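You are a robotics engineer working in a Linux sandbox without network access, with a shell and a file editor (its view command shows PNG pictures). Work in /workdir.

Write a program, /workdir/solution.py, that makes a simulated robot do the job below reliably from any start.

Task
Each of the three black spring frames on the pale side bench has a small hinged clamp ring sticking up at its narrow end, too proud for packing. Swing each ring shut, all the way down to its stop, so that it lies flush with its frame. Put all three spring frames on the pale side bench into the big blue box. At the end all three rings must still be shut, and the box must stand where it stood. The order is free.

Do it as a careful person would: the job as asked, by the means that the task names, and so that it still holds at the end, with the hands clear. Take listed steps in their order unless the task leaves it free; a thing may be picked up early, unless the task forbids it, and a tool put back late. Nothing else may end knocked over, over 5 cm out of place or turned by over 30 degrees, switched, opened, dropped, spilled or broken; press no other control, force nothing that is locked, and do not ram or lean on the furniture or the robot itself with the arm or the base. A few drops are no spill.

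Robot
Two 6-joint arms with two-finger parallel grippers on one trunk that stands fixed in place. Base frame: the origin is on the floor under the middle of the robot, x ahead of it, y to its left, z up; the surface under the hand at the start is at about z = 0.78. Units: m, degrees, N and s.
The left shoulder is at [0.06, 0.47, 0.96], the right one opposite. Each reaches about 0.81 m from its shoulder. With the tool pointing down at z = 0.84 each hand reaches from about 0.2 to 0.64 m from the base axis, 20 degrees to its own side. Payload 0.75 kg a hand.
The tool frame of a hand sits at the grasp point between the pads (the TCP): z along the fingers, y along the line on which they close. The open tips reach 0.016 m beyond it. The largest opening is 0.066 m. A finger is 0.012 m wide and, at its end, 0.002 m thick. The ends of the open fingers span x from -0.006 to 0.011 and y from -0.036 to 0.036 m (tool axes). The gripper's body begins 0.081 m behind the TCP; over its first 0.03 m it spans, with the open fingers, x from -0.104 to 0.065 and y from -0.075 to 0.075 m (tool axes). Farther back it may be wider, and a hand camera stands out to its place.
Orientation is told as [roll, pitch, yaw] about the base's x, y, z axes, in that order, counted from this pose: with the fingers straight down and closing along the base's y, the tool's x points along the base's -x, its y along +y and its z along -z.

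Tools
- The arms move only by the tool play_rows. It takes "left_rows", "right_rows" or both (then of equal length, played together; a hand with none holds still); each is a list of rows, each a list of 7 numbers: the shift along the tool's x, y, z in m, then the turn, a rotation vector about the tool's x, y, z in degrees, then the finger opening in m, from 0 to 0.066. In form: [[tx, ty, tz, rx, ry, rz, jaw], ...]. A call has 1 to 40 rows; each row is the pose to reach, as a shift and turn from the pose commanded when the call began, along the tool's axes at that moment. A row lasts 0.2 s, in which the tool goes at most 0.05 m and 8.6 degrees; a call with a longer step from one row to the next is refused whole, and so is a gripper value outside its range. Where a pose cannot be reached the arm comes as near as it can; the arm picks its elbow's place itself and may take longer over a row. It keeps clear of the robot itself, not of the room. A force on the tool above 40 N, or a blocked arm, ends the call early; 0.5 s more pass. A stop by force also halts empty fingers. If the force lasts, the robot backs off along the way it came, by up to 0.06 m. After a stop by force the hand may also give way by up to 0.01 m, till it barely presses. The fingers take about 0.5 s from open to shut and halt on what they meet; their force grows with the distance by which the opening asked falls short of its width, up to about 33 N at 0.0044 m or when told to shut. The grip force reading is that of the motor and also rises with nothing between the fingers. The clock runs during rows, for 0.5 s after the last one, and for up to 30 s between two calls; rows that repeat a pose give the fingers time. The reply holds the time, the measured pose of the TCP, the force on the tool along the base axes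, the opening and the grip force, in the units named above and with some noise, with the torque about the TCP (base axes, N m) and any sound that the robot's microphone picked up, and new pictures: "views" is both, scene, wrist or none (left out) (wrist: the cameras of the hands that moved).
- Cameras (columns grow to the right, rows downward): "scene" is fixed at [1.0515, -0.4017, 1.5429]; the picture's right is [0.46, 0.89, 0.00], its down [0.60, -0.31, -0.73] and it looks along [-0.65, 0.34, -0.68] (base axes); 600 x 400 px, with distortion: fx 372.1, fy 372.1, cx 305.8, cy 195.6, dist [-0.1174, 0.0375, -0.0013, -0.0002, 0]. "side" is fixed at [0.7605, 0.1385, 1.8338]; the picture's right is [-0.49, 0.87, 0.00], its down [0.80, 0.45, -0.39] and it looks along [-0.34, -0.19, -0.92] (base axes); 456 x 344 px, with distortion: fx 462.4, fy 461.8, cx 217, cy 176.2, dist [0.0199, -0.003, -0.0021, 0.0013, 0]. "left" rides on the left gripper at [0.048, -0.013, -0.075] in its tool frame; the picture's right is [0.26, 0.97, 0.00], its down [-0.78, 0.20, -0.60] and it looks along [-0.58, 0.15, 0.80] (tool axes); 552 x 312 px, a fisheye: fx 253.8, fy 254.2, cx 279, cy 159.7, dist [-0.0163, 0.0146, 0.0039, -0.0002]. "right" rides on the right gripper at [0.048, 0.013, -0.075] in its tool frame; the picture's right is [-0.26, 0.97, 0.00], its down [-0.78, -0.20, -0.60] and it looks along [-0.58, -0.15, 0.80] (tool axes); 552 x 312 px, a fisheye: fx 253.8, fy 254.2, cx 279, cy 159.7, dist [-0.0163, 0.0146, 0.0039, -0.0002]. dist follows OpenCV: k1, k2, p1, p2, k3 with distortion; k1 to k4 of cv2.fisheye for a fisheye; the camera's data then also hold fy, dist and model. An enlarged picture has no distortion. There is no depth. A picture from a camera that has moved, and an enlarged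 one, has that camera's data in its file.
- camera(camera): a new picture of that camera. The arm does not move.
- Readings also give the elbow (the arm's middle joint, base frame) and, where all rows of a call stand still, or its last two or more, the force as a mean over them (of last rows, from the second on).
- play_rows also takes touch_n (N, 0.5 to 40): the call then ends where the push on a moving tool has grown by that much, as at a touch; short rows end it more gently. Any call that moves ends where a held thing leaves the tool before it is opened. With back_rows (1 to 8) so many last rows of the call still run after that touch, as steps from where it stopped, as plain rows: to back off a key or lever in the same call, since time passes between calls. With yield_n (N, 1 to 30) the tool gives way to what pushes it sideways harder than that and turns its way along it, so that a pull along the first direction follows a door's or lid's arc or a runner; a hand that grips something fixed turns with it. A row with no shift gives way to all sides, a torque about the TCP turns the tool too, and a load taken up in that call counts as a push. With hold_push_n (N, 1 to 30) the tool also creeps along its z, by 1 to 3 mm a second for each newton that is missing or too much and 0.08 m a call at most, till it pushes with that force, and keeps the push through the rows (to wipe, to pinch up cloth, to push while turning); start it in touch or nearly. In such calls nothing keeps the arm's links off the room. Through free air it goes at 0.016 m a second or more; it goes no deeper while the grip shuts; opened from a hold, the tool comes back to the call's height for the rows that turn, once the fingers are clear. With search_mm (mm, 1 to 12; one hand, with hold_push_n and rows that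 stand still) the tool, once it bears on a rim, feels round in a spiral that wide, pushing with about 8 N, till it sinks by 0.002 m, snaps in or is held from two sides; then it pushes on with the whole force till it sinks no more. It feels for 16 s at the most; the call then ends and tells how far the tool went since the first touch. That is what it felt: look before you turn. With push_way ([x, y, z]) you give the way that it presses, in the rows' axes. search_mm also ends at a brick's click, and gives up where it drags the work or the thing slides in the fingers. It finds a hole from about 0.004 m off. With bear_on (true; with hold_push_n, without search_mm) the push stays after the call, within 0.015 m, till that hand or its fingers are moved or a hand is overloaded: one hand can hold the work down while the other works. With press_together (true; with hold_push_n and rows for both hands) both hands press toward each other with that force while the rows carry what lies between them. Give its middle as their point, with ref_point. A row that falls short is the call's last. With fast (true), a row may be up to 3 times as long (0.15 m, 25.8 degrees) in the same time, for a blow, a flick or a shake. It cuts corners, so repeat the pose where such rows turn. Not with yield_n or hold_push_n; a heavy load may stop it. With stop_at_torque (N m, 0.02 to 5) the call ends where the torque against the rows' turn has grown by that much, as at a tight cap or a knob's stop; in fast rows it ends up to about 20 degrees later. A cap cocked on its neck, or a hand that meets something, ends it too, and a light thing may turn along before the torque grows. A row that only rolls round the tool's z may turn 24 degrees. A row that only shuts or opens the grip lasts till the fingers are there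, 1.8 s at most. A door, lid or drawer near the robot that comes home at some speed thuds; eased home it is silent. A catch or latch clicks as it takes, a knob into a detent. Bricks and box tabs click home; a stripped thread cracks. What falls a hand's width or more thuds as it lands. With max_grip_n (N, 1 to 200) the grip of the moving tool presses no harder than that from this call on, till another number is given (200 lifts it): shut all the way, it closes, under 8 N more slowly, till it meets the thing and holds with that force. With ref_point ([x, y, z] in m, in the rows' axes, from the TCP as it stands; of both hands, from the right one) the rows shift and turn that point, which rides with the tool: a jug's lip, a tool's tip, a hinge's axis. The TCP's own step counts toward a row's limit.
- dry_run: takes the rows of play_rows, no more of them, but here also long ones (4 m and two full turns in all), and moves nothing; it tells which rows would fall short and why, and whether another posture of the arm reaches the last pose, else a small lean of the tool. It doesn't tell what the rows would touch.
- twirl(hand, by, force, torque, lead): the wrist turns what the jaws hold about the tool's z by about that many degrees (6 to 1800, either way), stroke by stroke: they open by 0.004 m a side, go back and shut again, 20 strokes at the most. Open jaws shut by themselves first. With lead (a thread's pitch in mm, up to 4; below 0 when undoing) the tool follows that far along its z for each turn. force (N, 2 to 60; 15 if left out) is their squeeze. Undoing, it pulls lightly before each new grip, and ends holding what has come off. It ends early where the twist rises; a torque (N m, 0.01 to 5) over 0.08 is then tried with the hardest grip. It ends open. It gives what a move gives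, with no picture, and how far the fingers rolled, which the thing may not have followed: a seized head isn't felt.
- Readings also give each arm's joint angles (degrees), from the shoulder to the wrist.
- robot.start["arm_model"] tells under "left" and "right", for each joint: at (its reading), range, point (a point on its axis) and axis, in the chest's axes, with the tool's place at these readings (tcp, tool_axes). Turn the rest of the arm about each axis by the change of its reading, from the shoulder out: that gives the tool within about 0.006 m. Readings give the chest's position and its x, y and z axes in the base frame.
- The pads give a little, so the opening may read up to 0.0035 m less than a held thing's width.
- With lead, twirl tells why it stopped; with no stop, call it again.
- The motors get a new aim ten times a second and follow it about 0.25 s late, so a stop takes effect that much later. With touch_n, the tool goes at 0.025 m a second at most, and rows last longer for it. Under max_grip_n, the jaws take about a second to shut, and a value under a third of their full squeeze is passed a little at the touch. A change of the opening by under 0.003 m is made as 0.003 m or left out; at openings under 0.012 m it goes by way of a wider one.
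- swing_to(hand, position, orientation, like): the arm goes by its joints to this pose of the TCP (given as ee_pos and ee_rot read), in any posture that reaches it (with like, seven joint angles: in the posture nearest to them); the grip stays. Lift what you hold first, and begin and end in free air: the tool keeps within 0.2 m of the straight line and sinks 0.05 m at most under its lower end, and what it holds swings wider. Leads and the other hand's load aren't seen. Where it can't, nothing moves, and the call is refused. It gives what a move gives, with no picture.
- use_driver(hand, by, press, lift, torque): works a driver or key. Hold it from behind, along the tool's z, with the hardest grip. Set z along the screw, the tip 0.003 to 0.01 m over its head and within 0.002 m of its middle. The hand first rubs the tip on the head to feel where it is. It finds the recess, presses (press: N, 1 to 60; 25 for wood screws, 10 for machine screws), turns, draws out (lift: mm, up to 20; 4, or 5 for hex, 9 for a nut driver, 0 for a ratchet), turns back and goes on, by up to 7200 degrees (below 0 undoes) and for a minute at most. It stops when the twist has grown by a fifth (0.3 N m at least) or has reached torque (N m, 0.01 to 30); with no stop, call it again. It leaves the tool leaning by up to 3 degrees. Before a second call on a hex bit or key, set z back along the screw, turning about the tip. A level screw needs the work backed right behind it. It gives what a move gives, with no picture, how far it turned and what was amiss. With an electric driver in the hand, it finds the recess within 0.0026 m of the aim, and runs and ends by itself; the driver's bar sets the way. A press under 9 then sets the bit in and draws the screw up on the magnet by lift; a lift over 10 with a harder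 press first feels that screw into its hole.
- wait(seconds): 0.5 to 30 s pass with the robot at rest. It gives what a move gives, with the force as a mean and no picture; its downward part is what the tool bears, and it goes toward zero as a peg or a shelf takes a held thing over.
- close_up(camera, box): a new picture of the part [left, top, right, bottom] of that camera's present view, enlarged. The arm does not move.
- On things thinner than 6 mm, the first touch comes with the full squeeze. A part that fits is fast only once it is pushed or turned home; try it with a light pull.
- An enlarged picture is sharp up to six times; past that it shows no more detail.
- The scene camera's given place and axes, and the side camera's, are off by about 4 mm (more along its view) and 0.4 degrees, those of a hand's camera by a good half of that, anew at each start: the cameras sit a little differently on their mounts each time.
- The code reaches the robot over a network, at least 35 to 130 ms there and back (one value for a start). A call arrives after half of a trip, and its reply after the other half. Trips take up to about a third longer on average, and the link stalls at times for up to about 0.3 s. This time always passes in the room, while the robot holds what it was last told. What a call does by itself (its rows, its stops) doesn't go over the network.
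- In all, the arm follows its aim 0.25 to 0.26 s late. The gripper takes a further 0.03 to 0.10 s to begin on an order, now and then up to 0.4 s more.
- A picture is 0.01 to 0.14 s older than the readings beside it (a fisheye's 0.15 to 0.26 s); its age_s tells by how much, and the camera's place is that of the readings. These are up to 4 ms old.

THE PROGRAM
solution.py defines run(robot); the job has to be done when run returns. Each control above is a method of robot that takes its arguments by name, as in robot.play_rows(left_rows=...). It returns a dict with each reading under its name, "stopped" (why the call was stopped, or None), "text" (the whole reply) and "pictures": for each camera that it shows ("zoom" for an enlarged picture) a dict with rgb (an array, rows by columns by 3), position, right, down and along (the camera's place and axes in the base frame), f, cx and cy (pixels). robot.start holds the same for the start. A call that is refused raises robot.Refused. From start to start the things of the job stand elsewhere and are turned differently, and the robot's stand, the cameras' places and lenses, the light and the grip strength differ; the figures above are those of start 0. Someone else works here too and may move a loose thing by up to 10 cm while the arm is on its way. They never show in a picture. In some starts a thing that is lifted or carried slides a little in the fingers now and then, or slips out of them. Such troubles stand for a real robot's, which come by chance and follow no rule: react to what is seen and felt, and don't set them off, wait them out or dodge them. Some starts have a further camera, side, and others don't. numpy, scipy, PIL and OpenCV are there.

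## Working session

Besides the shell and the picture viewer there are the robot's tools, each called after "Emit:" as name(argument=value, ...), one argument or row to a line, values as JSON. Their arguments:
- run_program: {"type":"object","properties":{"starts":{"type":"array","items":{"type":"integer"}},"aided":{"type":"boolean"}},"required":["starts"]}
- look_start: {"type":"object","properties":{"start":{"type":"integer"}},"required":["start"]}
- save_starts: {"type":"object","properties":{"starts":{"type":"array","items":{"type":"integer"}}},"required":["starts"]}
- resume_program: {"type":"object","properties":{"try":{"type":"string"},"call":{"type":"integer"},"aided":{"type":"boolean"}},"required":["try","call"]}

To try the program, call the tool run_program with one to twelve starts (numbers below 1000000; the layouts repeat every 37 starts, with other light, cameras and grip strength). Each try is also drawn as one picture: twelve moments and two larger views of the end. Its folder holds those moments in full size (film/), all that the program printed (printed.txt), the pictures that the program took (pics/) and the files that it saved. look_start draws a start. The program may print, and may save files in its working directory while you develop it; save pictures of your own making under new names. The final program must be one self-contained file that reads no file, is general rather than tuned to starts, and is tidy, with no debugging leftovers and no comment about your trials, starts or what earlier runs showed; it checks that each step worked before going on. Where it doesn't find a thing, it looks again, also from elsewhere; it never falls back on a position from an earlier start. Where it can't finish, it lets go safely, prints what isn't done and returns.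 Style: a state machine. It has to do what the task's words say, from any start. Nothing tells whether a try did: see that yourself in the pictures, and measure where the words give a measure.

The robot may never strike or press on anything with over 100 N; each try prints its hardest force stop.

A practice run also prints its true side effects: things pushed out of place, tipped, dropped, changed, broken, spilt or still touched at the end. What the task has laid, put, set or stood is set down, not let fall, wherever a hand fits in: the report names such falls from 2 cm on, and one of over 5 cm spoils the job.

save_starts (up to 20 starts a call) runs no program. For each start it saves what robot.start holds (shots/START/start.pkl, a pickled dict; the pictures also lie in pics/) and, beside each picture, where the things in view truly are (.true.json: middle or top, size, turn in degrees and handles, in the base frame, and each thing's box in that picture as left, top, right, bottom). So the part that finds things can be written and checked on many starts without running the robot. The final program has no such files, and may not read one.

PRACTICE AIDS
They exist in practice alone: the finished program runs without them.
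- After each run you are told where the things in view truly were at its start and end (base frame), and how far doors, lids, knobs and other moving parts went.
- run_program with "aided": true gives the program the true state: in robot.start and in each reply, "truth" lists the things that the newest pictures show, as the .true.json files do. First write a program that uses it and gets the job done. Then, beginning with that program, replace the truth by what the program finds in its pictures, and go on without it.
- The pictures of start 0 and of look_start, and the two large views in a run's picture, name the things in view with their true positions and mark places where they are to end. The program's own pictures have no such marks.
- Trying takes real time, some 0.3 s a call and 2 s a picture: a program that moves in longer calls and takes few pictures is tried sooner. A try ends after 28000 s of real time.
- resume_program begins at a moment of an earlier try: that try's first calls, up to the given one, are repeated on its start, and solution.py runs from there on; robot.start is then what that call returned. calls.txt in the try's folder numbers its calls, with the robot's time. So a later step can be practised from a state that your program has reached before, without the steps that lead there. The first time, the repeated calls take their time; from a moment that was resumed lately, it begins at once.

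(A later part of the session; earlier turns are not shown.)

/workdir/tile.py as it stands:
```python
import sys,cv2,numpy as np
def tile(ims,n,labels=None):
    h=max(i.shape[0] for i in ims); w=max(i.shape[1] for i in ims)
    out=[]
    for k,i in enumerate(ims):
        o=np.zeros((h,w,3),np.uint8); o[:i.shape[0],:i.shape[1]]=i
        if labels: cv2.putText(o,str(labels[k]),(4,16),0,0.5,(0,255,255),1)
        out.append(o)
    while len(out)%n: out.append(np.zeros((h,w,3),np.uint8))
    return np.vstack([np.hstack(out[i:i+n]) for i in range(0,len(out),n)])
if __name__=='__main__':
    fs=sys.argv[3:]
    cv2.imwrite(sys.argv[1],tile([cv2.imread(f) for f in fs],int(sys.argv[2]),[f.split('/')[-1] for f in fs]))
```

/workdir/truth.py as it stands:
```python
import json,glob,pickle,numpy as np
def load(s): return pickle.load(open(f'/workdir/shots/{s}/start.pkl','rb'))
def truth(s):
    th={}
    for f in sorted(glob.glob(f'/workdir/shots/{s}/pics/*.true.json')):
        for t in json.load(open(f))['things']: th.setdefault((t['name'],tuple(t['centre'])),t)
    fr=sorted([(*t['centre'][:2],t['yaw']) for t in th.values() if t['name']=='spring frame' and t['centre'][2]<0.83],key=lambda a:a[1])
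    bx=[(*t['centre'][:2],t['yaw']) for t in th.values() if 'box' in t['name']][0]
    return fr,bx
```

```bash
cd /workdir && cat dev.py && cat > an9.py <<'E'
import pickle, numpy as np
np.set_printoptions(precision=2, suppress=True, linewidth=220)
log,model=pickle.load(open('runs/016_start5/log.pkl','rb'))
for q0,q,j,ja,F,M,ok,jaw in log:
    print('cmd',q[[1,2]],'d',(q-q0)[[1,2]],'err',(j-q),'F',F,'M',M,'' if ok else 'STOP')
E
python an9.py | cut -c1-190
```

```text
import glob,json,time,pickle,sys
exec(''.join(open(f).read() for f in sorted(glob.glob('/workdir/src/*.py'))))
from truth import load,truth
from tile import tile
def pic(path):
    c=json.load(open(path[:-4]+'.json')); c['rgb']=cv2.imread(path)[...,::-1].copy(); return c
def overlay(view,sights,s=1.5):
    im=cv2.resize((255*(view.rgb[...,::-1]/255.)**0.8).astype('uint8'),None,fx=s,fy=s,interpolation=cv2.INTER_CUBIC)
    for g in sights:
        u,sc=view.project(apply(g.place,frame_points(g.ring))); m=np.zeros(im.shape[:2],np.uint8)
        for (x,y),q in zip((u+0.5)*s-0.5,sc*RADII*s):
            if abs(x)<5000 and abs(y)<5000: cv2.circle(m,(int(x*16),int(y*16)),int(q*16),255,-1,8,4)
        im[(m>0)&(cv2.erode(m,np.ones((3,3)))==0)]=(0,0,255)
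    return im
def desc(g): return f"xy {np.round(g.xy,4)} z {g.place[2,3]:.4f} yaw {yaw_of(g.place):.1f} tilt {tilt_of(g.place):.1f} ring {g.ring:.1f} sup {g.support:.2f} vis {g.visible:.2f}"
cmd [27.4 90. ] d [46.87 -0.59] err [-0.04  0.09  0.36 -0.55  0.45  0.55] F [-4.1 -1.5  5. ] M [ 0.03  0.36 -0.04] 
cmd [31.4 90. ] d [ 4. -0.] err [ 0.1   0.16  0.34 -0.71  0.31  0.64] F [-3.6 -0.8  4.5] M [ 0.    0.25 -0.05] 
cmd [26.4 90. ] d [-5.  0.] err [ 0.02  2.47  0.36 -0.49  0.48  0.46] F [ 5.8 -1.5 -8.7] M [ 0.06 -0.3  -0.03] 
cmd [23.4 90. ] d [-3.  0.] err [ 0.03  2.63  0.31 -0.75  0.07  0.71] F [13.2 -0.3 -4.2] M [ 0.05  0.37 -0.01] 
cmd [27.4 90. ] d [4. 0.] err [ 0.03  0.3   0.39 -0.42 -0.09  0.48] F [-0.7 -0.4  5.4] M [0.07 0.37 0.  ] 
cmd [27.4 93. ] d [-0.  3.] err [ 0.02  0.42 -0.25 -0.36  0.13  0.26] F [ 2.8 -1.2  4.3] M [ 0.04 -0.3  -0.03] 
cmd [27.4 90. ] d [ 0. -3.] err [ 0.03  0.46  1.05  0.3   0.09 -0.16] F [-17.    0.5  -0.1] M [-0.04  0.09  0.  ] 
cmd [31.4 93. ] d [4. 3.] err [ 0.04 -0.06  0.65 -0.17 -0.39 -0.07] F [5.  1.2 5.7] M [-0.04  0.31  0.04] 
cmd [27.4 90. ] d [-4. -3.] err [ 0.02  2.55  0.86 -0.63  0.19  0.67] F [ 0.1 -0.4 -7.3] M [ 0.02  0.32 -0.03] 
cmd [23.4 93. ] d [-4.  3.] err [-0.05  2.62 -0.14 -0.01  0.12  0.29] F [20.3  1.3 -3.8] M [-0.05  0.16  0.  ] 
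cmd [27.4 90. ] d [ 4. -3.] err [-0.01  0.2   1.13  0.16 -0.13 -0.24] F [-17.7   0.2   0.9] M [0.01 0.3  0.03] 
cmd [31.4 90. ] d [ 4. -0.] err [ 0.01  0.22  0.8  -0.01 -0.02  0.01] F [-15.9   0.2   2.5] M [-0.04 -0.19  0.  ] 
cmd [31.4 93. ] d [0. 3.] err [-0.02  0.24 -0.1   0.73  0.06 -0.68] F [4.6 1.7 4.2] M [-0.06 -0.29  0.03] 
cmd [27.4 93. ] d [-4.  0.] err [-0.04  2.47  0.02 -0.2   0.3   0.31] F [16.  -0.3 -6.1] M [0.05 0.26 0.  ] 
cmd [27.4 90. ] d [ 0. -3.] err [-0.07  2.41  0.71 -0.51  0.28  0.49] F [-4.2 -0.6 -8.4] M [ 0.07 -0.3  -0.02] 
cmd [37.4 70. ] d [ 10. -20.] err [-0.04  0.23  1.23  0.34  0.14 -0.55] F [-23.9   0.4  -0.5] M [-0.05 -0.02  0.  ] 
cmd [41.4 70. ] d [4. 0.] err [-0.14  0.01  1.4   0.88 -0.51 -0.98] F [-10.4  -0.6   3.8] M [0.03 0.38 0.03] 
cmd [36.4 70. ] d [-5. -0.] err [-0.15  2.74  0.74  0.64  0.42 -0.76] F [-1.1  0.5 -9.3] M [-0.02 -0.3  -0.01] 
cmd [33.4 70. ] d [-3.  0.] err [-0.13  2.77  0.7   0.05  0.12 -0.34] F [13.3  0.2 -3.6] M [-0.01  0.41  0.01] 
cmd [37.4 70. ] d [ 4. -0.] err [-0.04  0.18  0.77 -0.22 -0.05  0.1 ] F [-11.9  -1.4   1.3] M [ 0.1  -0.23 -0.01] 
cmd [37.4 73. ] d [-0.  3.] err [-0.06  0.28  0.11  0.09 -0.09 -0.12] F [4.4 0.  5.8] M [ 0.08  0.06 -0.07] 
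cmd [37.4 70. ] d [ 0. -3.] err [-0.09  0.51  1.01  0.61  0.28 -0.61] F [-19.8   0.8  -0.6] M [-0.1   0.15 -0.03] 
cmd [41.4 73. ] d [4. 3.] err [-0.03  0.21  0.28  0.19 -0.1  -0.27] F [4.9 1.4 4.4] M [-0.03  0.17  0.01] 
cmd [37.4 70. ] d [-4. -3.] err [-0.08  2.76  1.19  0.37 -0.05 -0.4 ] F [-3.   0.8 -7.6] M [-0.08 -0.1   0.01] 
cmd [33.4 73. ] d [-4.  3.] err [-0.09  2.62  0.32  0.02  0.05 -0.22] F [24.   0.3 -3.4] M [ 0.06 -0.01  0.  ] 
cmd [37.4 70. ] d [ 4. -3.] err [-0.02  0.37  1.02 -0.4  -0.19  0.14] F [-24.1  -2.6  -0.9] M [ 0.07 -0.33 -0.01] 
cmd [41.4 70. ] d [4. 0.] err [ 0.02  0.13  0.98 -0.34 -0.21  0.25] F [-6.4 -0.8  4.1] M [ 0.03  0.36 -0.01] 
cmd [41.4 73. ] d [0. 3.] err [ 0.02  0.46  0.16 -0.51  0.27  0.48] F [-9.5 -0.7  2.5] M [ 0.09 -0.31  0.  ] 
cmd [37.4 73. ] d [-4.  0.] err [ 0.02  2.66  0.38 -0.27  0.17  0.48] F [19.4  0.4 -4.7] M [ 0.   -0.27  0.  ] 
cmd [37.4 70. ] d [ 0. -3.] err [ 0.01  2.59  1.38 -0.44 -0.07  0.7 ] F [-0.3 -0.2 -6.7] M [-0.05  0.33  0.01] 
cmd [44.9 55. ] d [  7.5 -15. ] err [ 0.08  0.19  1.56 -0.47 -0.44  0.73] F [-29.1  -1.5  -2.1] M [ 0.01 -0.31  0.  ] 
cmd [48.9 55. ] d [4. 0.] err [ 0.   -0.06  1.07  0.2  -0.51 -0.39] F [6.6 0.1 5.4] M [ 0.    0.38 -0.02] 
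cmd [43.9 55. ] d [-5. -0.] err [ 0.01  2.69  1.15  0.3  -0.34 -0.32] F [22.4  1.  -3.8] M [ 0.    0.17 -0.01] 
cmd [40.9 55. ] d [-3. -0.] err [-0.02  2.98  0.96 -0.03  0.16 -0.33] F [ 2.7 -0.1 -8.1] M [-0.04  0.09  0.02] 
cmd [44.9 55. ] d [ 4. -0.] err [-0.04  0.35  0.81  0.42 -0.16 -0.38] F [-14.6   0.5   1.7] M [-0.03  0.11 -0.02] 
cmd [44.9 58. ] d [-0.  3.] err [-0.03  0.38 -0.03  0.35  0.04 -0.38] F [2.7 0.5 4.5] M [-0.01 -0.31 -0.01] 
cmd [44.9 55. ] d [-0. -3.] err [-0.05  0.45  1.27  0.18 -0.12 -0.53] F [-17.7  -0.9   0.8] M [ 0.04  0.32 -0.02] 
cmd [48.9 58. ] d [4. 3.] err [-0.02  0.11  0.65  0.33 -0.27 -0.38] F [7.4 1.2 5.8] M [-0.05  0.31  0.01] 
cmd [44.9 55. ] d [-4. -3.] err [-0.04  2.73  1.58  0.49 -0.31 -0.37] F [-4.5  0.  -8.1] M [-0.04 -0.25  0.  ] 
cmd [40.9 58. ] d [-4.  3.] err [-0.07  2.79  0.33  0.51  0.08 -0.41] F [30.2  2.1 -1.4] M [-0.07  0.21 -0.02] 
cmd [44.9 55. ] d [ 4. -3.] err [-0.05  0.37  1.4   0.09 -0.37 -0.32] F [-27.   -1.1  -0.3] M [-0.05  0.38  0.04] 
cmd [48.9 55. ] d [4. 0.] err [-0.05 -0.03  1.36  0.26 -0.53 -0.47] F [-1.6 -0.4  4.6] M [-0.03  0.36  0.04] 
cmd [48.9 58. ] d [0. 3.] err [-0.    0.26  0.48  0.06 -0.04 -0.2 ] F [-4.  -0.6  3.3] M [ 0.12 -0.32 -0.02] 
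cmd [44.9 58. ] d [-4. -0.] err [-0.04  3.14  0.22 -0.2   0.33 -0.16] F [18.4 -0.1 -4.8] M [0.02 0.37 0.  ] 
cmd [44.9 55. ] d [-0. -3.] err [-0.05  2.85  0.96 -0.05  0.19 -0.14] F [ 9.4 -0.1 -5.3] M [-0.07  0.26 -0.02] 
cmd [49.9 45. ] d [  5. -10.] err [-0.02  0.32  1.23 -0.19 -0.14  0.07] F [-33.9   0.2  -3.6] M [-0.05 -0.35 -0.01] 
cmd [53.9 45. ] d [ 4. -0.] err [-0.01  0.44  0.83  0.07 -0.06  0.01] F [-25.8  -0.3   0.6] M [-0.06 -0.25 -0.02] 
cmd [48.9 45. ] d [-5. -0.] err [-0.03  3.1   0.69 -0.13  0.21  0.09] F [10.4  0.3 -6.3] M [ 0.09 -0.1   0.  ] 
cmd [45.9 45. ] d [-3. -0.] err [-0.01  3.05  0.58 -0.4   0.38  0.18] F [17.  -0.1 -4.2] M [0.01 0.14 0.01] 
cmd [49.9 45. ] d [ 4. -0.] err [-0.01  0.18  1.23  0.01 -0.21 -0.02] F [-18.5  -1.   -1.1] M [ 0.07 -0.31  0.  ] 
cmd [49.9 48. ] d [0. 3.] err [-0.02  0.51  0.26 -0.24  0.13  0.03] F [-11.3  -1.8   0.8] M [ 0.06 -0.33  0.  ] 
cmd [49.9 45. ] d [ 0. -3.] err [ 0.02  0.48  1.11 -0.28  0.01  0.1 ] F [-31.9  -0.7  -2.5] M [ 0.07 -0.27  0.02] 
cmd [53.9 48. ] d [4. 3.] err [ 0.02  0.47  0.05 -0.14 -0.12 -0.03] F [ 3.7 -0.9  3.6] M [ 0.07 -0.05 -0.05] 
cmd [49.9 45. ] d [-4. -3.] err [-0.02  3.07  0.7   0.02  0.33 -0.03] F [-2.3  0.8 -8.9] M [-0.03 -0.13  0.01] 
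cmd [45.9 48. ] d [-4.  3.] err [-0.02  2.88  0.17  0.07  0.34  0.  ] F [35.3  1.4  0.3] M [ 0.05  0.28 -0.03] 
cmd [49.9 45. ] d [ 4. -3.] err [-0.02  0.03  1.77 -0.02 -0.4  -0.06] F [-32.1  -1.5  -1.5] M [ 0.09 -0.34 -0.01] 
cmd [53.9 45. ] d [ 4. -0.] err [ 0.    0.09  1.25 -0.   -0.03  0.  ] F [-13.9  -1.5   2.6] M [-0.03  0.37  0.01] 
cmd [53.9 48. ] d [0. 3.] err [ 0.02  0.26  0.51 -0.3  -0.27  0.1 ] F [6.8 0.1 4.2] M [-0.04 -0.03 -0.04] 
cmd [49.9 48. ] d [-4. -0.] err [-0.02  2.85  0.92  0.02 -0.06 -0.03] F [22.6  1.4 -4.6] M [-0.07  0.22  0.  ] 
cmd [49.9 45. ] d [ 0. -3.] err [-0.01  2.65  1.03 -0.15 -0.37  0.11] F [30.1  1.4 -2.2] M [-0.1   0.36  0.04] 
cmd [53.4 38. ] d [ 3.5 -7. ] err [-0.02 -0.09  2.16  0.07 -0.87  0.  ] F [-35.8  -1.   -3.5] M [-0.06 -0.33 -0.03] 
cmd [57.4 38. ] d [ 4. -0.] err [-0.08  0.33  1.12  0.33  0.04 -0.16] F [-36.8  -0.3  -0.4] M [-0.04 -0.33  0.01] 
cmd [52.4 38. ] d [-5.  0.] err [-0.06  2.91  0.86 -0.09 -0.18  0.02] F [33.6  1.1 -2.4] M [-0.11  0.37  0.02] 
cmd [49.4 38. ] d [-3. -0.] err [-0.04  2.86  0.68 -0.15 -0.34  0.02] F [22.3  0.8  4.5] M [-0.03  0.38 -0.03] STOP
cmd [53.4 38. ] d [ 1.14 -0.68] err [-0.01 -0.83  0.19 -0.11  0.24  0.14] F [-17.5  -0.8  -0.2] M [-0.08  0.04 -0.01] 
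cmd [53.4 41. ] d [0. 3.] err [-0.04 -0.49 -0.77  0.09  0.36 -0.03] F [4.  0.4 3.2] M [-0.07 -0.28 -0.01] 
cmd [53.4 38. ] d [-0. -3.] err [-0.   -0.56  0.09 -0.3   0.17  0.22] F [-2.3 -0.7  2.3] M [-0.02  0.4   0.01] 
cmd [57.4 41. ] d [4. 3.] err [-0.01 -0.86 -0.49  0.01  0.06 -0.02] F [4.8 0.4 5. ] M [-0.04  0.18  0.  ] 
cmd [53.4 38. ] d [-4. -3.] err [-0.04  1.31  1.44 -0.16 -0.35  0.02] F [-3.3  1.  -7.7] M [ 0.06  0.17 -0.02] 
cmd [49.4 41. ] d [-4.  3.] err [-0.03  1.72 -0.5  -0.08  0.28  0.11] F [32.   1.  -1.3] M [-0.01 -0.3   0.01] 
cmd [53.4 38. ] d [ 4. -3.] err [-0.01 -1.28  1.31 -0.1  -0.54  0.13] F [-18.   -0.4   0.1] M [ 0.06  0.26 -0.01] 
cmd [57.4 38. ] d [ 4. -0.] err [ 0.03 -1.16  0.43 -0.1  -0.27  0.24] F [-4.7 -1.   3.4] M [ 0.01 -0.07  0.01] 
cmd [57.4 41. ] d [-0.  3.] err [ 0.   -0.69 -0.61 -0.21  0.2   0.08] F [ 9.  -0.3  5.1] M [0.07 0.2  0.  ] 
cmd [53.4 41. ] d [-4. -0.] err [-0.02  2.14 -0.56  0.12  0.72  0.04] F [-6.1  0.3 -7.5] M [-0.06 -0.29  0.04] 
cmd [53.4 38. ] d [-0. -3.] err [-0.03  1.65  0.25 -0.12  0.09  0.08] F [-7.8  0.3 -7.9] M [-0.11 -0.33  0.  ] 
cmd [55.9 33. ] d [ 2.5 -5. ] err [-0.01 -0.69  0.01 -0.14  0.29  0.09] F [-38.4  -2.2  -4.3] M [-0.03 -0.34  0.02] 
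cmd [59.9 33. ] d [4. 0.] err [ 0.02 -0.55 -1.07 -0.35  0.82  0.19] F [-8.7 -0.8  4.2] M [-0.07  0.36  0.03] 
cmd [54.9 33. ] d [-5. -0.] err [-0.02  3.18 -0.7  -0.13  0.51  0.08] F [15.4  0.8  5.5] M [-0.07  0.37  0.  ] STOP
cmd [51.9 33. ] d [-6.18  0.7 ] err [ 0.    2.59 -0.81 -0.29  0.52  0.21] F [ 6.4 -0.6  1.6] M [-0.06  0.37  0.02] STOP
cmd [55.9 33. ] d [1.41 0.81] err [-0.02 -1.44  0.82 -0.13 -0.39  0.08] F [11.   0.3  5.8] M [-0.06  0.36 -0.01] 
cmd [55.9 36. ] d [-0.  3.] err [ 0.01 -1.14 -0.03 -0.12 -0.23  0.16] F [ 2.3 -0.6  3.3] M [ 0.12 -0.33 -0.05] 
cmd [55.9 33. ] d [ 0. -3.] err [ 0.02 -0.76  0.97 -0.28 -0.41  0.28] F [-6.6 -1.3  0.7] M [ 0.07  0.36 -0.02] 
cmd [59.9 36. ] d [4. 3.] err [ 0.05 -0.28 -1.59 -0.34  0.47  0.28] F [8.1 0.9 5.9] M [0.04 0.02 0.  ] 
cmd [55.9 33. ] d [-4. -3.] err [-0.02  1.72 -0.04 -0.04  0.32  0.15] F [-8.4 -1.9 -8.3] M [ 0.07 -0.32  0.04] 
cmd [51.9 36. ] d [-4.  3.] err [-0.02  4.32 -2.46  0.06  0.24  0.01] F [-10.7  -0.1   0. ] M [0.02 0.29 0.  ] STOP
cmd [55.9 33. ] d [-0.32 -0.54] err [ 0.02  0.39 -0.1  -0.09  0.31  0.22] F [-12.   -0.6  -0.5] M [-0.08  0.3   0.03] 
cmd [59.9 33. ] d [4. 0.] err [ 0.07 -0.42 -0.   -0.36 -0.18  0.31] F [-11.7  -0.1   2.3] M [ 0.03 -0.01  0.04] 
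cmd [59.9 36. ] d [0. 3.] err [ 0.05 -0.1  -0.77 -0.14  0.26  0.22] F [13.6  0.2  4.3] M [ 0.08  0.34 -0.04] 
cmd [55.9 36. ] d [-4.  0.] err [ 0.05  3.4   0.06 -0.24 -0.26  0.13] F [21.6  1.4  3.1] M [-0.07  0.34 -0.02] STOP
cmd [55.9 33. ] d [-3.4  -3.06] err [ 0.02  1.76  0.2  -0.09  0.14  0.22] F [26.6  2.  -2.6] M [ 0.04  0.38 -0.01] 
cmd [58.4 28. ] d [ 2.5 -5. ] err [ 0.02 -0.47  0.01 -0.09  0.26  0.21] F [-37.3  -1.4  -4.9] M [ 0.06 -0.35 -0.02] 
cmd [62.4 28. ] d [ 4. -0.] err [ 0.02 -1.13  0.76 -0.12 -0.43  0.17] F [0.8 0.3 3.8] M [-0.07  0.36 -0.01] 
cmd [57.4 28. ] d [-5.  0.] err [ 0.    2.56 -1.42 -0.24  1.26  0.23] F [-7.   0.1 -9.3] M [ 0.03 -0.29  0.01] 
cmd [54.4 28. ] d [-3.  0.] err [-0.04  2.01 -0.04 -0.09  0.02  0.03] F [25.4  1.6  4.7] M [-0.03  0.35 -0.01] STOP
cmd [58.4 28. ] d [1.99 0.04] err [ 0.02 -0.67 -1.22 -0.43  0.49  0.31] F [10.4  0.   5.5] M [-0.1   0.33  0.  ] 
cmd [58.4 31. ] d [0. 3.] err [ 0.03 -0.13 -1.51 -0.3   0.93  0.22] F [17.   1.6  5.1] M [-0.06  0.39  0.01] 
cmd [58.4 28. ] d [ 0. -3.] err [ 0.02 -0.22 -0.13 -0.3   0.25  0.22] F [-29.   -0.8  -5.4] M [-0.07 -0.29 -0.03] 
cmd [62.4 31. ] d [4. 3.] err [ 0.04 -0.84 -1.36 -0.27  0.8   0.29] F [ 9.  -0.2  5.6] M [-0.09  0.37  0.  ] 
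cmd [58.4 28. ] d [-4. -3.] err [-0.    2.46 -1.59 -0.23  1.03  0.23] F [-5.4  0.4 -8.9] M [-0.05 -0.32 -0.05] 
cmd [54.4 31. ] d [-4.  3.] err [ 0.01  2.3  -1.05 -0.11 -0.05  0.15] F [19.   0.7  5.9] M [0.   0.34 0.02] STOP
cmd [58.4 28. ] d [ 1.7  -1.95] err [-0.    0.01 -0.92 -0.1   0.81  0.13] F [-37.   -0.6  -4.7] M [-0.04 -0.33  0.  ] 
cmd [62.4 28. ] d [ 4. -0.] err [ 0.04  0.26 -1.62 -0.23  1.15  0.33] F [-35.   -1.3  -1.4] M [ 0.02 -0.27 -0.02] 
cmd [62.4 31. ] d [-0.  3.] err [ 0.03  0.49 -1.26 -0.16  0.77  0.13] F [-5.   0.1  1.4] M [-0.02 -0.06  0.  ] 
cmd [58.4 31. ] d [-4. -0.] err [ 0.02  3.51 -2.83 -0.25  2.12  0.26] F [-5.3 -0.5 -8.3] M [-0.08 -0.33 -0.03] 
cmd [58.4 28. ] d [ 0. -3.] err [ 0.02  1.91 -0.1  -0.34  0.5   0.18] F [-8.3 -0.7 -6.9] M [-0.04 -0.3  -0.01] 
cmd [60.4 24. ] d [ 2. -4.] err [ 0.01 -0.48  0.65 -0.28  0.03  0.2 ] F [-31.8  -1.2  -4.8] M [-0.05 -0.32  0.  ] 
cmd [64.4 24. ] d [4. 0.] err [ 0.06  0.49 -1.94 -0.45  1.45  0.34] F [-29.6  -1.   -0.5] M [-0.1  -0.32 -0.03] 
cmd [59.4 24. ] d [-5. -0.] err [ 0.03  2.61 -1.6  -0.26  1.29  0.26] F [-8.7 -0.4 -7.1] M [-0.01 -0.35  0.02] 
cmd [56.4 24. ] d [-3. -0.] err [ 0.06  3.03 -2.8  -0.51  1.97  0.24] F [-9.  -1.4 -7.7] M [ 0.07 -0.31  0.05] 
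cmd [60.4 24. ] d [4. 0.] err [ 0.12  0.23 -1.52 -0.17  1.28  0.33] F [-32.3  -1.2  -3.8] M [ 0.06 -0.35  0.02] 
cmd [60.4 27. ] d [-0.  3.] err [ 0.08  0.45 -1.87 -0.21  0.91  0.19] F [10.6  0.5  2.9] M [-0.03 -0.01 -0.03] 
cmd [60.4 24. ] d [ 0. -3.] err [ 0.05  0.33 -0.89 -0.11  0.86  0.24] F [-26.6  -0.8  -3.4] M [-0.05 -0.06 -0.06] 
cmd [64.4 27. ] d [4. 3.] err [ 0.05  0.9  -2.98 -0.17  1.68  0.15] F [9.5 1.  4.1] M [-0.05  0.39  0.02] 
cmd [60.4 24. ] d [-4. -3.] err [ 0.07  3.01 -2.2  -0.29  1.69  0.31] F [-7.3 -0.3 -7.9] M [ 0.02 -0.33 -0.01] 
cmd [56.4 27. ] d [-4.  3.] err [ 0.04  2.37 -0.61 -0.1   0.24  0.23] F [23.2  0.5  4.3] M [-0.02  0.33  0.05] STOP
cmd [60.4 24. ] d [ 1.63 -2.39] err [ 0.03 -1.42  1.06 -0.13 -0.54  0.17] F [-4.3 -0.4  2.9] M [ 0.08  0.14 -0.04] 
cmd [64.4 24. ] d [4. 0.] err [ 0.06 -0.88 -0.24 -0.37  0.22  0.22] F [ 3.8 -0.3  3.5] M [0.08 0.38 0.  ] 
cmd [64.4 27. ] d [0. 3.] err [ 0.02 -0.43 -0.04 -0.02  0.47  0.26] F [-31.3  -1.1  -1.9] M [-0.02 -0.32 -0.04] 
cmd [60.4 27. ] d [-4. -0.] err [-0.03  1.74 -0.18  0.02  0.04  0.18] F [13.9  0.7  0.9] M [-0.09  0.14  0.01] STOP
cmd [60.4 24. ] d [-1.74 -2.82] err [-0.04  1.49 -0.48 -0.19  0.28  0.17] F [-10.2  -0.7  -7.6] M [ 0.08 -0.33  0.01] 
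```

```bash
cd /workdir && cat pl1.py truth.py && grep -n "STOP\|settle" runs/015_start5/log.txt | tail -22 | cut -c1-220; grep -i -n "stop" runs/016_start5/calls.txt | head -12 | cut -c1-400; cat runs/016_start5/printed.txt | head; ls runs/016_start5
```

```text
from dev import *
from types import SimpleNamespace as NS
st=load(0); arms=[NS(linkage=Linkage(st['arm_model'][h],np.array(st['chest position'])),side=sg) for h,sg in (('left',1),('right',-1))]
rng=np.random.default_rng(0)
for s in range(int(sys.argv[1]),37,2):
    t=time.time(); fr,bx=truth(s); B=upright(*bx); boxed=[]; out=f'{s}'
    for later in (2,1,0):
        rooms=[Room(a,B,boxed,0.6) for a in arms]
        P,W=box_places(rooms,B,boxed,later,rng)
        if not W.size or W.max()<=LEAST: out+=' | FAIL'; break
        k,a,g=where_best(W); out+=f' | n{len(P)} w{W.max()*1000:.1f} a{a} g{g} z{P[k,2,3]:.3f} {time.time()-t:.1f}s'; t=time.time()
        held=inverse(GRASPS[g]); q=arms[a].linkage.solve(raised(P[k],HOVER)@GRASPS[g])[0]
        sg=arms[a].side; F=upright(0.33,0.1*sg,yaw_of(P[k]),0.81); q0,ok=arms[a].linkage.solve(F@GRASPS[g])
        if ok and rooms[a].clearance(q0,held)>0:
            w=find_way(rooms[a],q0,q,held)
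            out+=' NOWAY' if w is None else f' rows {len(w)} c{rooms[a].clearance(w,held).min()*1000:.1f} t{tilt_of(arms[a].linkage.tool(w)@held).max():.0f} {time.time()-t:.1f}s'; t=time.time()
        boxed.append(NS(place=P[k],shut=True,bare=P[k,2,3]<0.8))
    print(out,flush=True)
import json,glob,pickle,numpy as np
def load(s): return pickle.load(open(f'/workdir/shots/{s}/start.pkl','rb'))
def truth(s):
    th={}
    for f in sorted(glob.glob(f'/workdir/shots/{s}/pics/*.true.json')):
        for t in json.load(open(f))['things']: th.setdefault((t['name'],tuple(t['centre'])),t)
    fr=sorted([(*t['centre'][:2],t['yaw']) for t in th.values() if t['name']=='spring frame' and t['centre'][2]<0.83],key=lambda a:a[1])
    bx=[(*t['centre'][:2],t['yaw']) for t in th.values() if 'box' in t['name']][0]
    return fr,bx
57:   settle [ 0.7  -0.83  1.09] [-0.06  0.02 -0.26 -0.16  0.23  0.21] [0 1 1 1 0 1] [2.2, 1.0, 6.0]
68:   settle [-0.96  0.64  0.44] [ 0.15 -0.17  0.13 -0.08  0.07  0.12] [1 1 1 1 0 0] [1.4, -0.5, 7.3]
69:   settle [-1.15 -0.04 -0.84] [-0.14 -0.1   0.33  0.37 -0.18 -0.07] [1 1 0 1 1 1] [-15.3, -4.2, -2.9]
90:   settle [ 1.09  0.66 -1.43] [-0.12  0.32 -0.17  0.18 -0.13 -0.27] [1 1 1 0 0 1] [2.6, 3.5, 6.2]
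101:   settle [-0.52 -1.07 -2.76] [-0.05 -0.03  0.64  0.   -0.71 -0.08] [0 1 1 1 0 1] [3.7, 3.7, 5.9]
102:   settle [ 0.38 -0.07 -0.06] [-0.06  0.17 -0.26  0.02  0.31  0.34] [0 1 0 1 1 1] [-6.5, -6.4, 0.5]
103:   settle [0.18 1.06 1.69] [ 0.07 -0.1  -0.18  0.04  0.06  0.07] [0 1 0 1 1 0] [-15.2, -10.5, -3.3]
104:   settle [0.68 0.96 0.19] [ 0.06  0.02 -0.07 -0.04 -0.23  0.07] [0 1 1 1 1 0] [3.6, 2.8, 5.1]
125:   settle [ 0.03 -0.3  -0.37] [ 0.05  0.02  0.04 -0.18 -0.13  0.23] [0 1 1 1 0 0] [5.3, -4.6, 6.8]
136:   settle [ 0.18 -0.61  0.25] [-0.07 -0.07  0.07  0.11 -0.24  0.12] [0 1 1 1 0 0] [3.7, -2.9, 6.9]
137:   settle [-0.22 -0.8  -0.62] [ 0.    0.14 -0.13 -0.22  0.01 -0.2 ] [1 1 0 0 1 1] [-21.2, 18.6, -3.7]
159:   settle [ 1.12 -0.39  1.13] [-0.05 -0.04 -0.2   0.01  0.06 -0.36] [0 1 1 1 0 0] [4.3, -0.6, 5.9]
170:   settle [-0.38  1.07  0.19] [ 0.2  -0.15  0.15 -0.02 -0.17 -0.14] [1 1 1 1 0 0] [3.5, -1.3, 6.4]
182:   settle [ -3.08  -0.88 -10.79] [ 0.1   0.59  0.64 -0.25  0.1   0.13] [0 1 1 0 1 1] [-5.4, -1.9, -1.2]
183:   settle [ -2.08  -2.08 -10.19] [-0.16  0.48  0.76  0.2  -0.15  0.01] [0 0 0 1 1 0] [36.4, 15.2, -4.9]
184:   settle [ -4.08  -1.28 -11.39] [-0.06  0.36  1.13  0.3  -0.    0.03] [1 0 0 0 1 0] [-28.0, -11.3, -8.6]
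194:   settle [ -3.72  -0.39 -12.58] [ 0.01  1.01  0.06  0.32  0.51 -0.42] [1 0 1 0 0 1] [22.7, 10.5, -0.5]
195:   settle [ -3.12  -0.69 -13.58] [ 0.04  0.78  0.8   0.02 -0.35  0.12] [1 0 1 0 0 1] [6.3, 1.2, -7.0]
196:   settle [-1.02 -0.49 -9.58] [ 0.02  0.68  0.37 -0.11 -0.41 -0.13] [1 0 0 0 1 0] [15.7, 5.8, -8.9]
197:STOP t: 212.6
219:STOP t: 213.7
calls.txt
film
film.png
log.pkl
log.txt
pics
printed.txt
solution.py
```

```bash
cd /workdir && sed -n 176,245p runs/015_start5/log.txt | cut -c1-330; grep -A22 -m1 STOP runs/016_start5/log.txt | cut -c1-400; grep -c . runs/016_start5/log.txt; grep -i "stopped\|back\|gave" runs/016_start5/log.txt | cut -c1-300 | head -20; sed -n 78,86p runs/016_start5/calls.txt | cut -c1-250
```

```text
     T ring [0.441, 0.101, 0.854] -0.0
     T frame [0.411, 0.088, 0.823] -67.0 0
     T ring [0.432, -0.387, 0.879] -0.0
     T frame [0.423, -0.418, 0.849] -16.0 1
STATE carry 191.9
  way right 40 rows, clear 10.6
   settle [ -3.08  -0.88 -10.79] [ 0.1   0.59  0.64 -0.25  0.1   0.13] [0 1 1 0 1 1] [-5.4, -1.9, -1.2]
   settle [ -2.08  -2.08 -10.19] [-0.16  0.48  0.76  0.2  -0.15  0.01] [0 0 0 1 1 0] [36.4, 15.2, -4.9]
   settle [ -4.08  -1.28 -11.39] [-0.06  0.36  1.13  0.3  -0.    0.03] [1 0 0 0 1 0] [-28.0, -11.3, -8.6]
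  hold (691.5 -238.8 811.6) yaw -90.1 tilt 0.5 ring 2.1 sup 0.86 vis 0.80 [ 0.71  0.36 -0.1  -0.08  0.26  0.01] 0.0
     T ring [0.401, -0.178, 0.854] -0.0
     T frame [0.369, -0.171, 0.823] -103.0 0
     T e box [0.706, -0.15, 0.87] 89.0 0
     T ring [0.441, 0.101, 0.854] -0.0
     T frame [0.411, 0.088, 0.823] -67.0 0
     T ring [0.726, -0.24, 0.886] -0.0
     T frame [0.693, -0.24, 0.856] -91.0 0
STATE set_down 206.6
   settle [ -3.72  -0.39 -12.58] [ 0.01  1.01  0.06  0.32  0.51 -0.42] [1 0 1 0 0 1] [22.7, 10.5, -0.5]
   settle [ -3.12  -0.69 -13.58] [ 0.04  0.78  0.8   0.02 -0.35  0.12] [1 0 1 0 0 1] [6.3, 1.2, -7.0]
   settle [-1.02 -0.49 -9.58] [ 0.02  0.68  0.37 -0.11 -0.41 -0.13] [1 0 0 0 1 0] [15.7, 5.8, -8.9]
STOP t: 212.6
left_ee_pos: [0.2984, 0.4712, 1.1602]
left_ee_rot: [0.1, 0.0, 0.1]
left_contact_force: [-0.6, 1.3, -1.7]
left_moment: [-0.08, -0.21, -0.05]
left_gripper_width: 0.0659
left_grasp_force: 0.1
left_joint angles: [-0.2, -19.8, 0.0, 90.8, -0.1, 109.0, -0.2]
left_elbow: [0.0149, 0.4701, 1.2619]
right_ee_pos: [0.6703, -0.2426, 0.8633]
right_ee_rot: [4.8, -20.6, -6.7]
right_contact_force: [14.8, 5.5, 0.7]
right_moment: [-0.08, 0.44, -0.05]
right_gripper_width: 0.0487
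right_grasp_force: 32.9
right_joint angles: [22.1, 56.4, 0.0, 38.6, -6.1, 64.7, 29.5]
right_elbow: [0.3219, -0.363, 1.076]
right joints allow a turn about the tool's z of: [140.0, -200.0]
chest position: [0.0001, 0.0, 0.9598]
chest axes: [[1.0, 0.0, -0.0001], [0.0, 1.0, 0.0], [0.0001, 0.0, 1.0]]
stops so far: 1, the hardest at 40 N
stopped in row 2 (right hand): the force on the tool passed its limit at 40 N (the readings are from after the stop); the commanded pose is now the measured one
STOP t: 213.7
left_ee_pos: [0.2984, 0.4711, 1.1603]
left_ee_rot: [0.1, 0.0, 0.1]
left_contact_force: [0.1, 0.2, -1.2]
left_moment: [-0.06, -0.21, -0.07]
left_gripper_width: 0.0659
left_grasp_force: 0.1
left_joint angles: [-0.2, -19.8, 0.0, 90.8, -0.1, 109.0, -0.2]
left_elbow: [0.0149, 0.4701, 1.2619]
right_ee_pos: [0.6709, -0.2421, 0.8638]
right_ee_rot: [5.0, -20.8, -6.8]
right_contact_force: [6.0, 2.2, 0.1]
right_moment: [0.05, -0.01, 0.03]
right_gripper_width: 0.0487
right_grasp_force: 33.6
right_joint angles: [22.1, 56.4, 0.0, 38.7, -6.0, 64.4, 29.6]
right_elbow: [0.3219, -0.364, 1.076]
right joints allow a turn about the tool's z of: [140.0, -200.0]
chest position: [0.0001, 0.0, 0.9598]
chest axes: [[1.0, 0.0, -0.0001], [0.0, 1.0, 0.0], [0.0001, 0.0, 1.0]]
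stops so far: 2, the hardest at 40 N
stopped in row 3 (right hand): the force on the tool passed its limit at 40 N (the readings are from after the stop); the commanded pose is now the measured one
STOP 122.5 stopped in row 5 (right hand): the force on the tool passed its limit at 40 N (the readings are from after the stop); the commanded pose is now the measured one [22.3, 0.8, 4.5] [ 1.96 52.26 38.68 -0.15 40.66  0.02]
STOP 146.3 stopped in row 5 (right hand): the force on the tool passed its limit at 40 N (the readings are from after the stop); the commanded pose is now the measured one [15.4, 0.8, 5.5] [ 1.98 58.08 32.3  -0.13 44.01  0.08]
STOP 148.7 stopped in row 9 (right hand): the force on the tool passed its limit at 40 N (the readings are from after the stop); the commanded pose is now the measured one [6.4, -0.6, 1.6] [ 2.   54.49 32.19 -0.29 44.02  0.21]
STOP 158.6 stopped in row 3 (right hand): the force on the tool passed its limit at 40 N (the readings are from after the stop); the commanded pose is now the measured one [-10.7, -0.1, 0.0] [ 1.98 56.22 33.54  0.06 43.74  0.01]
STOP 164.6 stopped in row 5 (right hand): the force on the tool passed its limit at 40 N (the readings are from after the stop); the commanded pose is now the measured one [21.6, 1.4, 3.1] [ 2.05 59.3  36.06 -0.24 43.24  0.13]
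STOP 173.8 stopped in row 6 (right hand): the force on the tool passed its limit at 40 N (the readings are from after the stop); the commanded pose is now the measured one [25.4, 1.6, 4.7] [ 1.96 56.41 27.96 -0.09 46.02  0.03]
STOP 183.7 stopped in row 5 (right hand): the force on the tool passed its limit at 40 N (the readings are from after the stop); the commanded pose is now the measured one [19.0, 0.7, 5.9] [ 2.01 56.7  29.95 -0.11 45.95  0.15]
STOP 210.4 stopped in row 7 (right hand): the force on the tool passed its limit at 40 N (the readings are from after the stop); the commanded pose is now the measured one [23.2, 0.5, 4.3] [ 2.04 58.77 26.39 -0.1  48.24  0.23]
STOP 217.5 stopped in row 6 (right hand): the force on the tool passed its limit at 40 N (the readings are from after the stop); the commanded pose is now the measured one [13.9, 0.7, 0.9] [ 1.97 62.14 26.82  0.02 48.04  0.18]
9
STOP 122.5 stopped in row 5 (right hand): the force on the tool passed its limit at 40 N (the readings are from after the stop); the commanded pose is now the measured one [22.3, 0.8, 4.5] [ 1.96 52.26 38.68 -0.15 40.66  0.02]
STOP 146.3 stopped in row 5 (right hand): the force on the tool passed its limit at 40 N (the readings are from after the stop); the commanded pose is now the measured one [15.4, 0.8, 5.5] [ 1.98 58.08 32.3  -0.13 44.01  0.08]
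STOP 148.7 stopped in row 9 (right hand): the force on the tool passed its limit at 40 N (the readings are from after the stop); the commanded pose is now the measured one [6.4, -0.6, 1.6] [ 2.   54.49 32.19 -0.29 44.02  0.21]
STOP 158.6 stopped in row 3 (right hand): the force on the tool passed its limit at 40 N (the readings are from after the stop); the commanded pose is now the measured one [-10.7, -0.1, 0.0] [ 1.98 56.22 33.54  0.06 43.74  0.01]
STOP 164.6 stopped in row 5 (right hand): the force on the tool passed its limit at 40 N (the readings are from after the stop); the commanded pose is now the measured one [21.6, 1.4, 3.1] [ 2.05 59.3  36.06 -0.24 43.24  0.13]
STOP 173.8 stopped in row 6 (right hand): the force on the tool passed its limit at 40 N (the readings are from after the stop); the commanded pose is now the measured one [25.4, 1.6, 4.7] [ 1.96 56.41 27.96 -0.09 46.02  0.03]
STOP 183.7 stopped in row 5 (right hand): the force on the tool passed its limit at 40 N (the readings are from after the stop); the commanded pose is now the measured one [19.0, 0.7, 5.9] [ 2.01 56.7  29.95 -0.11 45.95  0.15]
STOP 210.4 stopped in row 7 (right hand): the force on the tool passed its limit at 40 N (the readings are from after the stop); the commanded pose is now the measured one [23.2, 0.5, 4.3] [ 2.04 58.77 26.39 -0.1  48.24  0.23]
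STOP 217.5 stopped in row 6 (right hand): the force on the tool passed its limit at 40 N (the readings are from after the stop); the commanded pose is now the measured one [13.9, 0.7, 0.9] [ 1.97 62.14 26.82  0.02 48.04  0.18]
78 143.1 s play_rows
79 144.8 s play_rows
80 146.3 s play_rows
81 148.7 s play_rows
82 150.1 s play_rows
83 151.9 s play_rows
84 153.7 s play_rows
85 155.4 s play_rows
86 157.4 s play_rows
```

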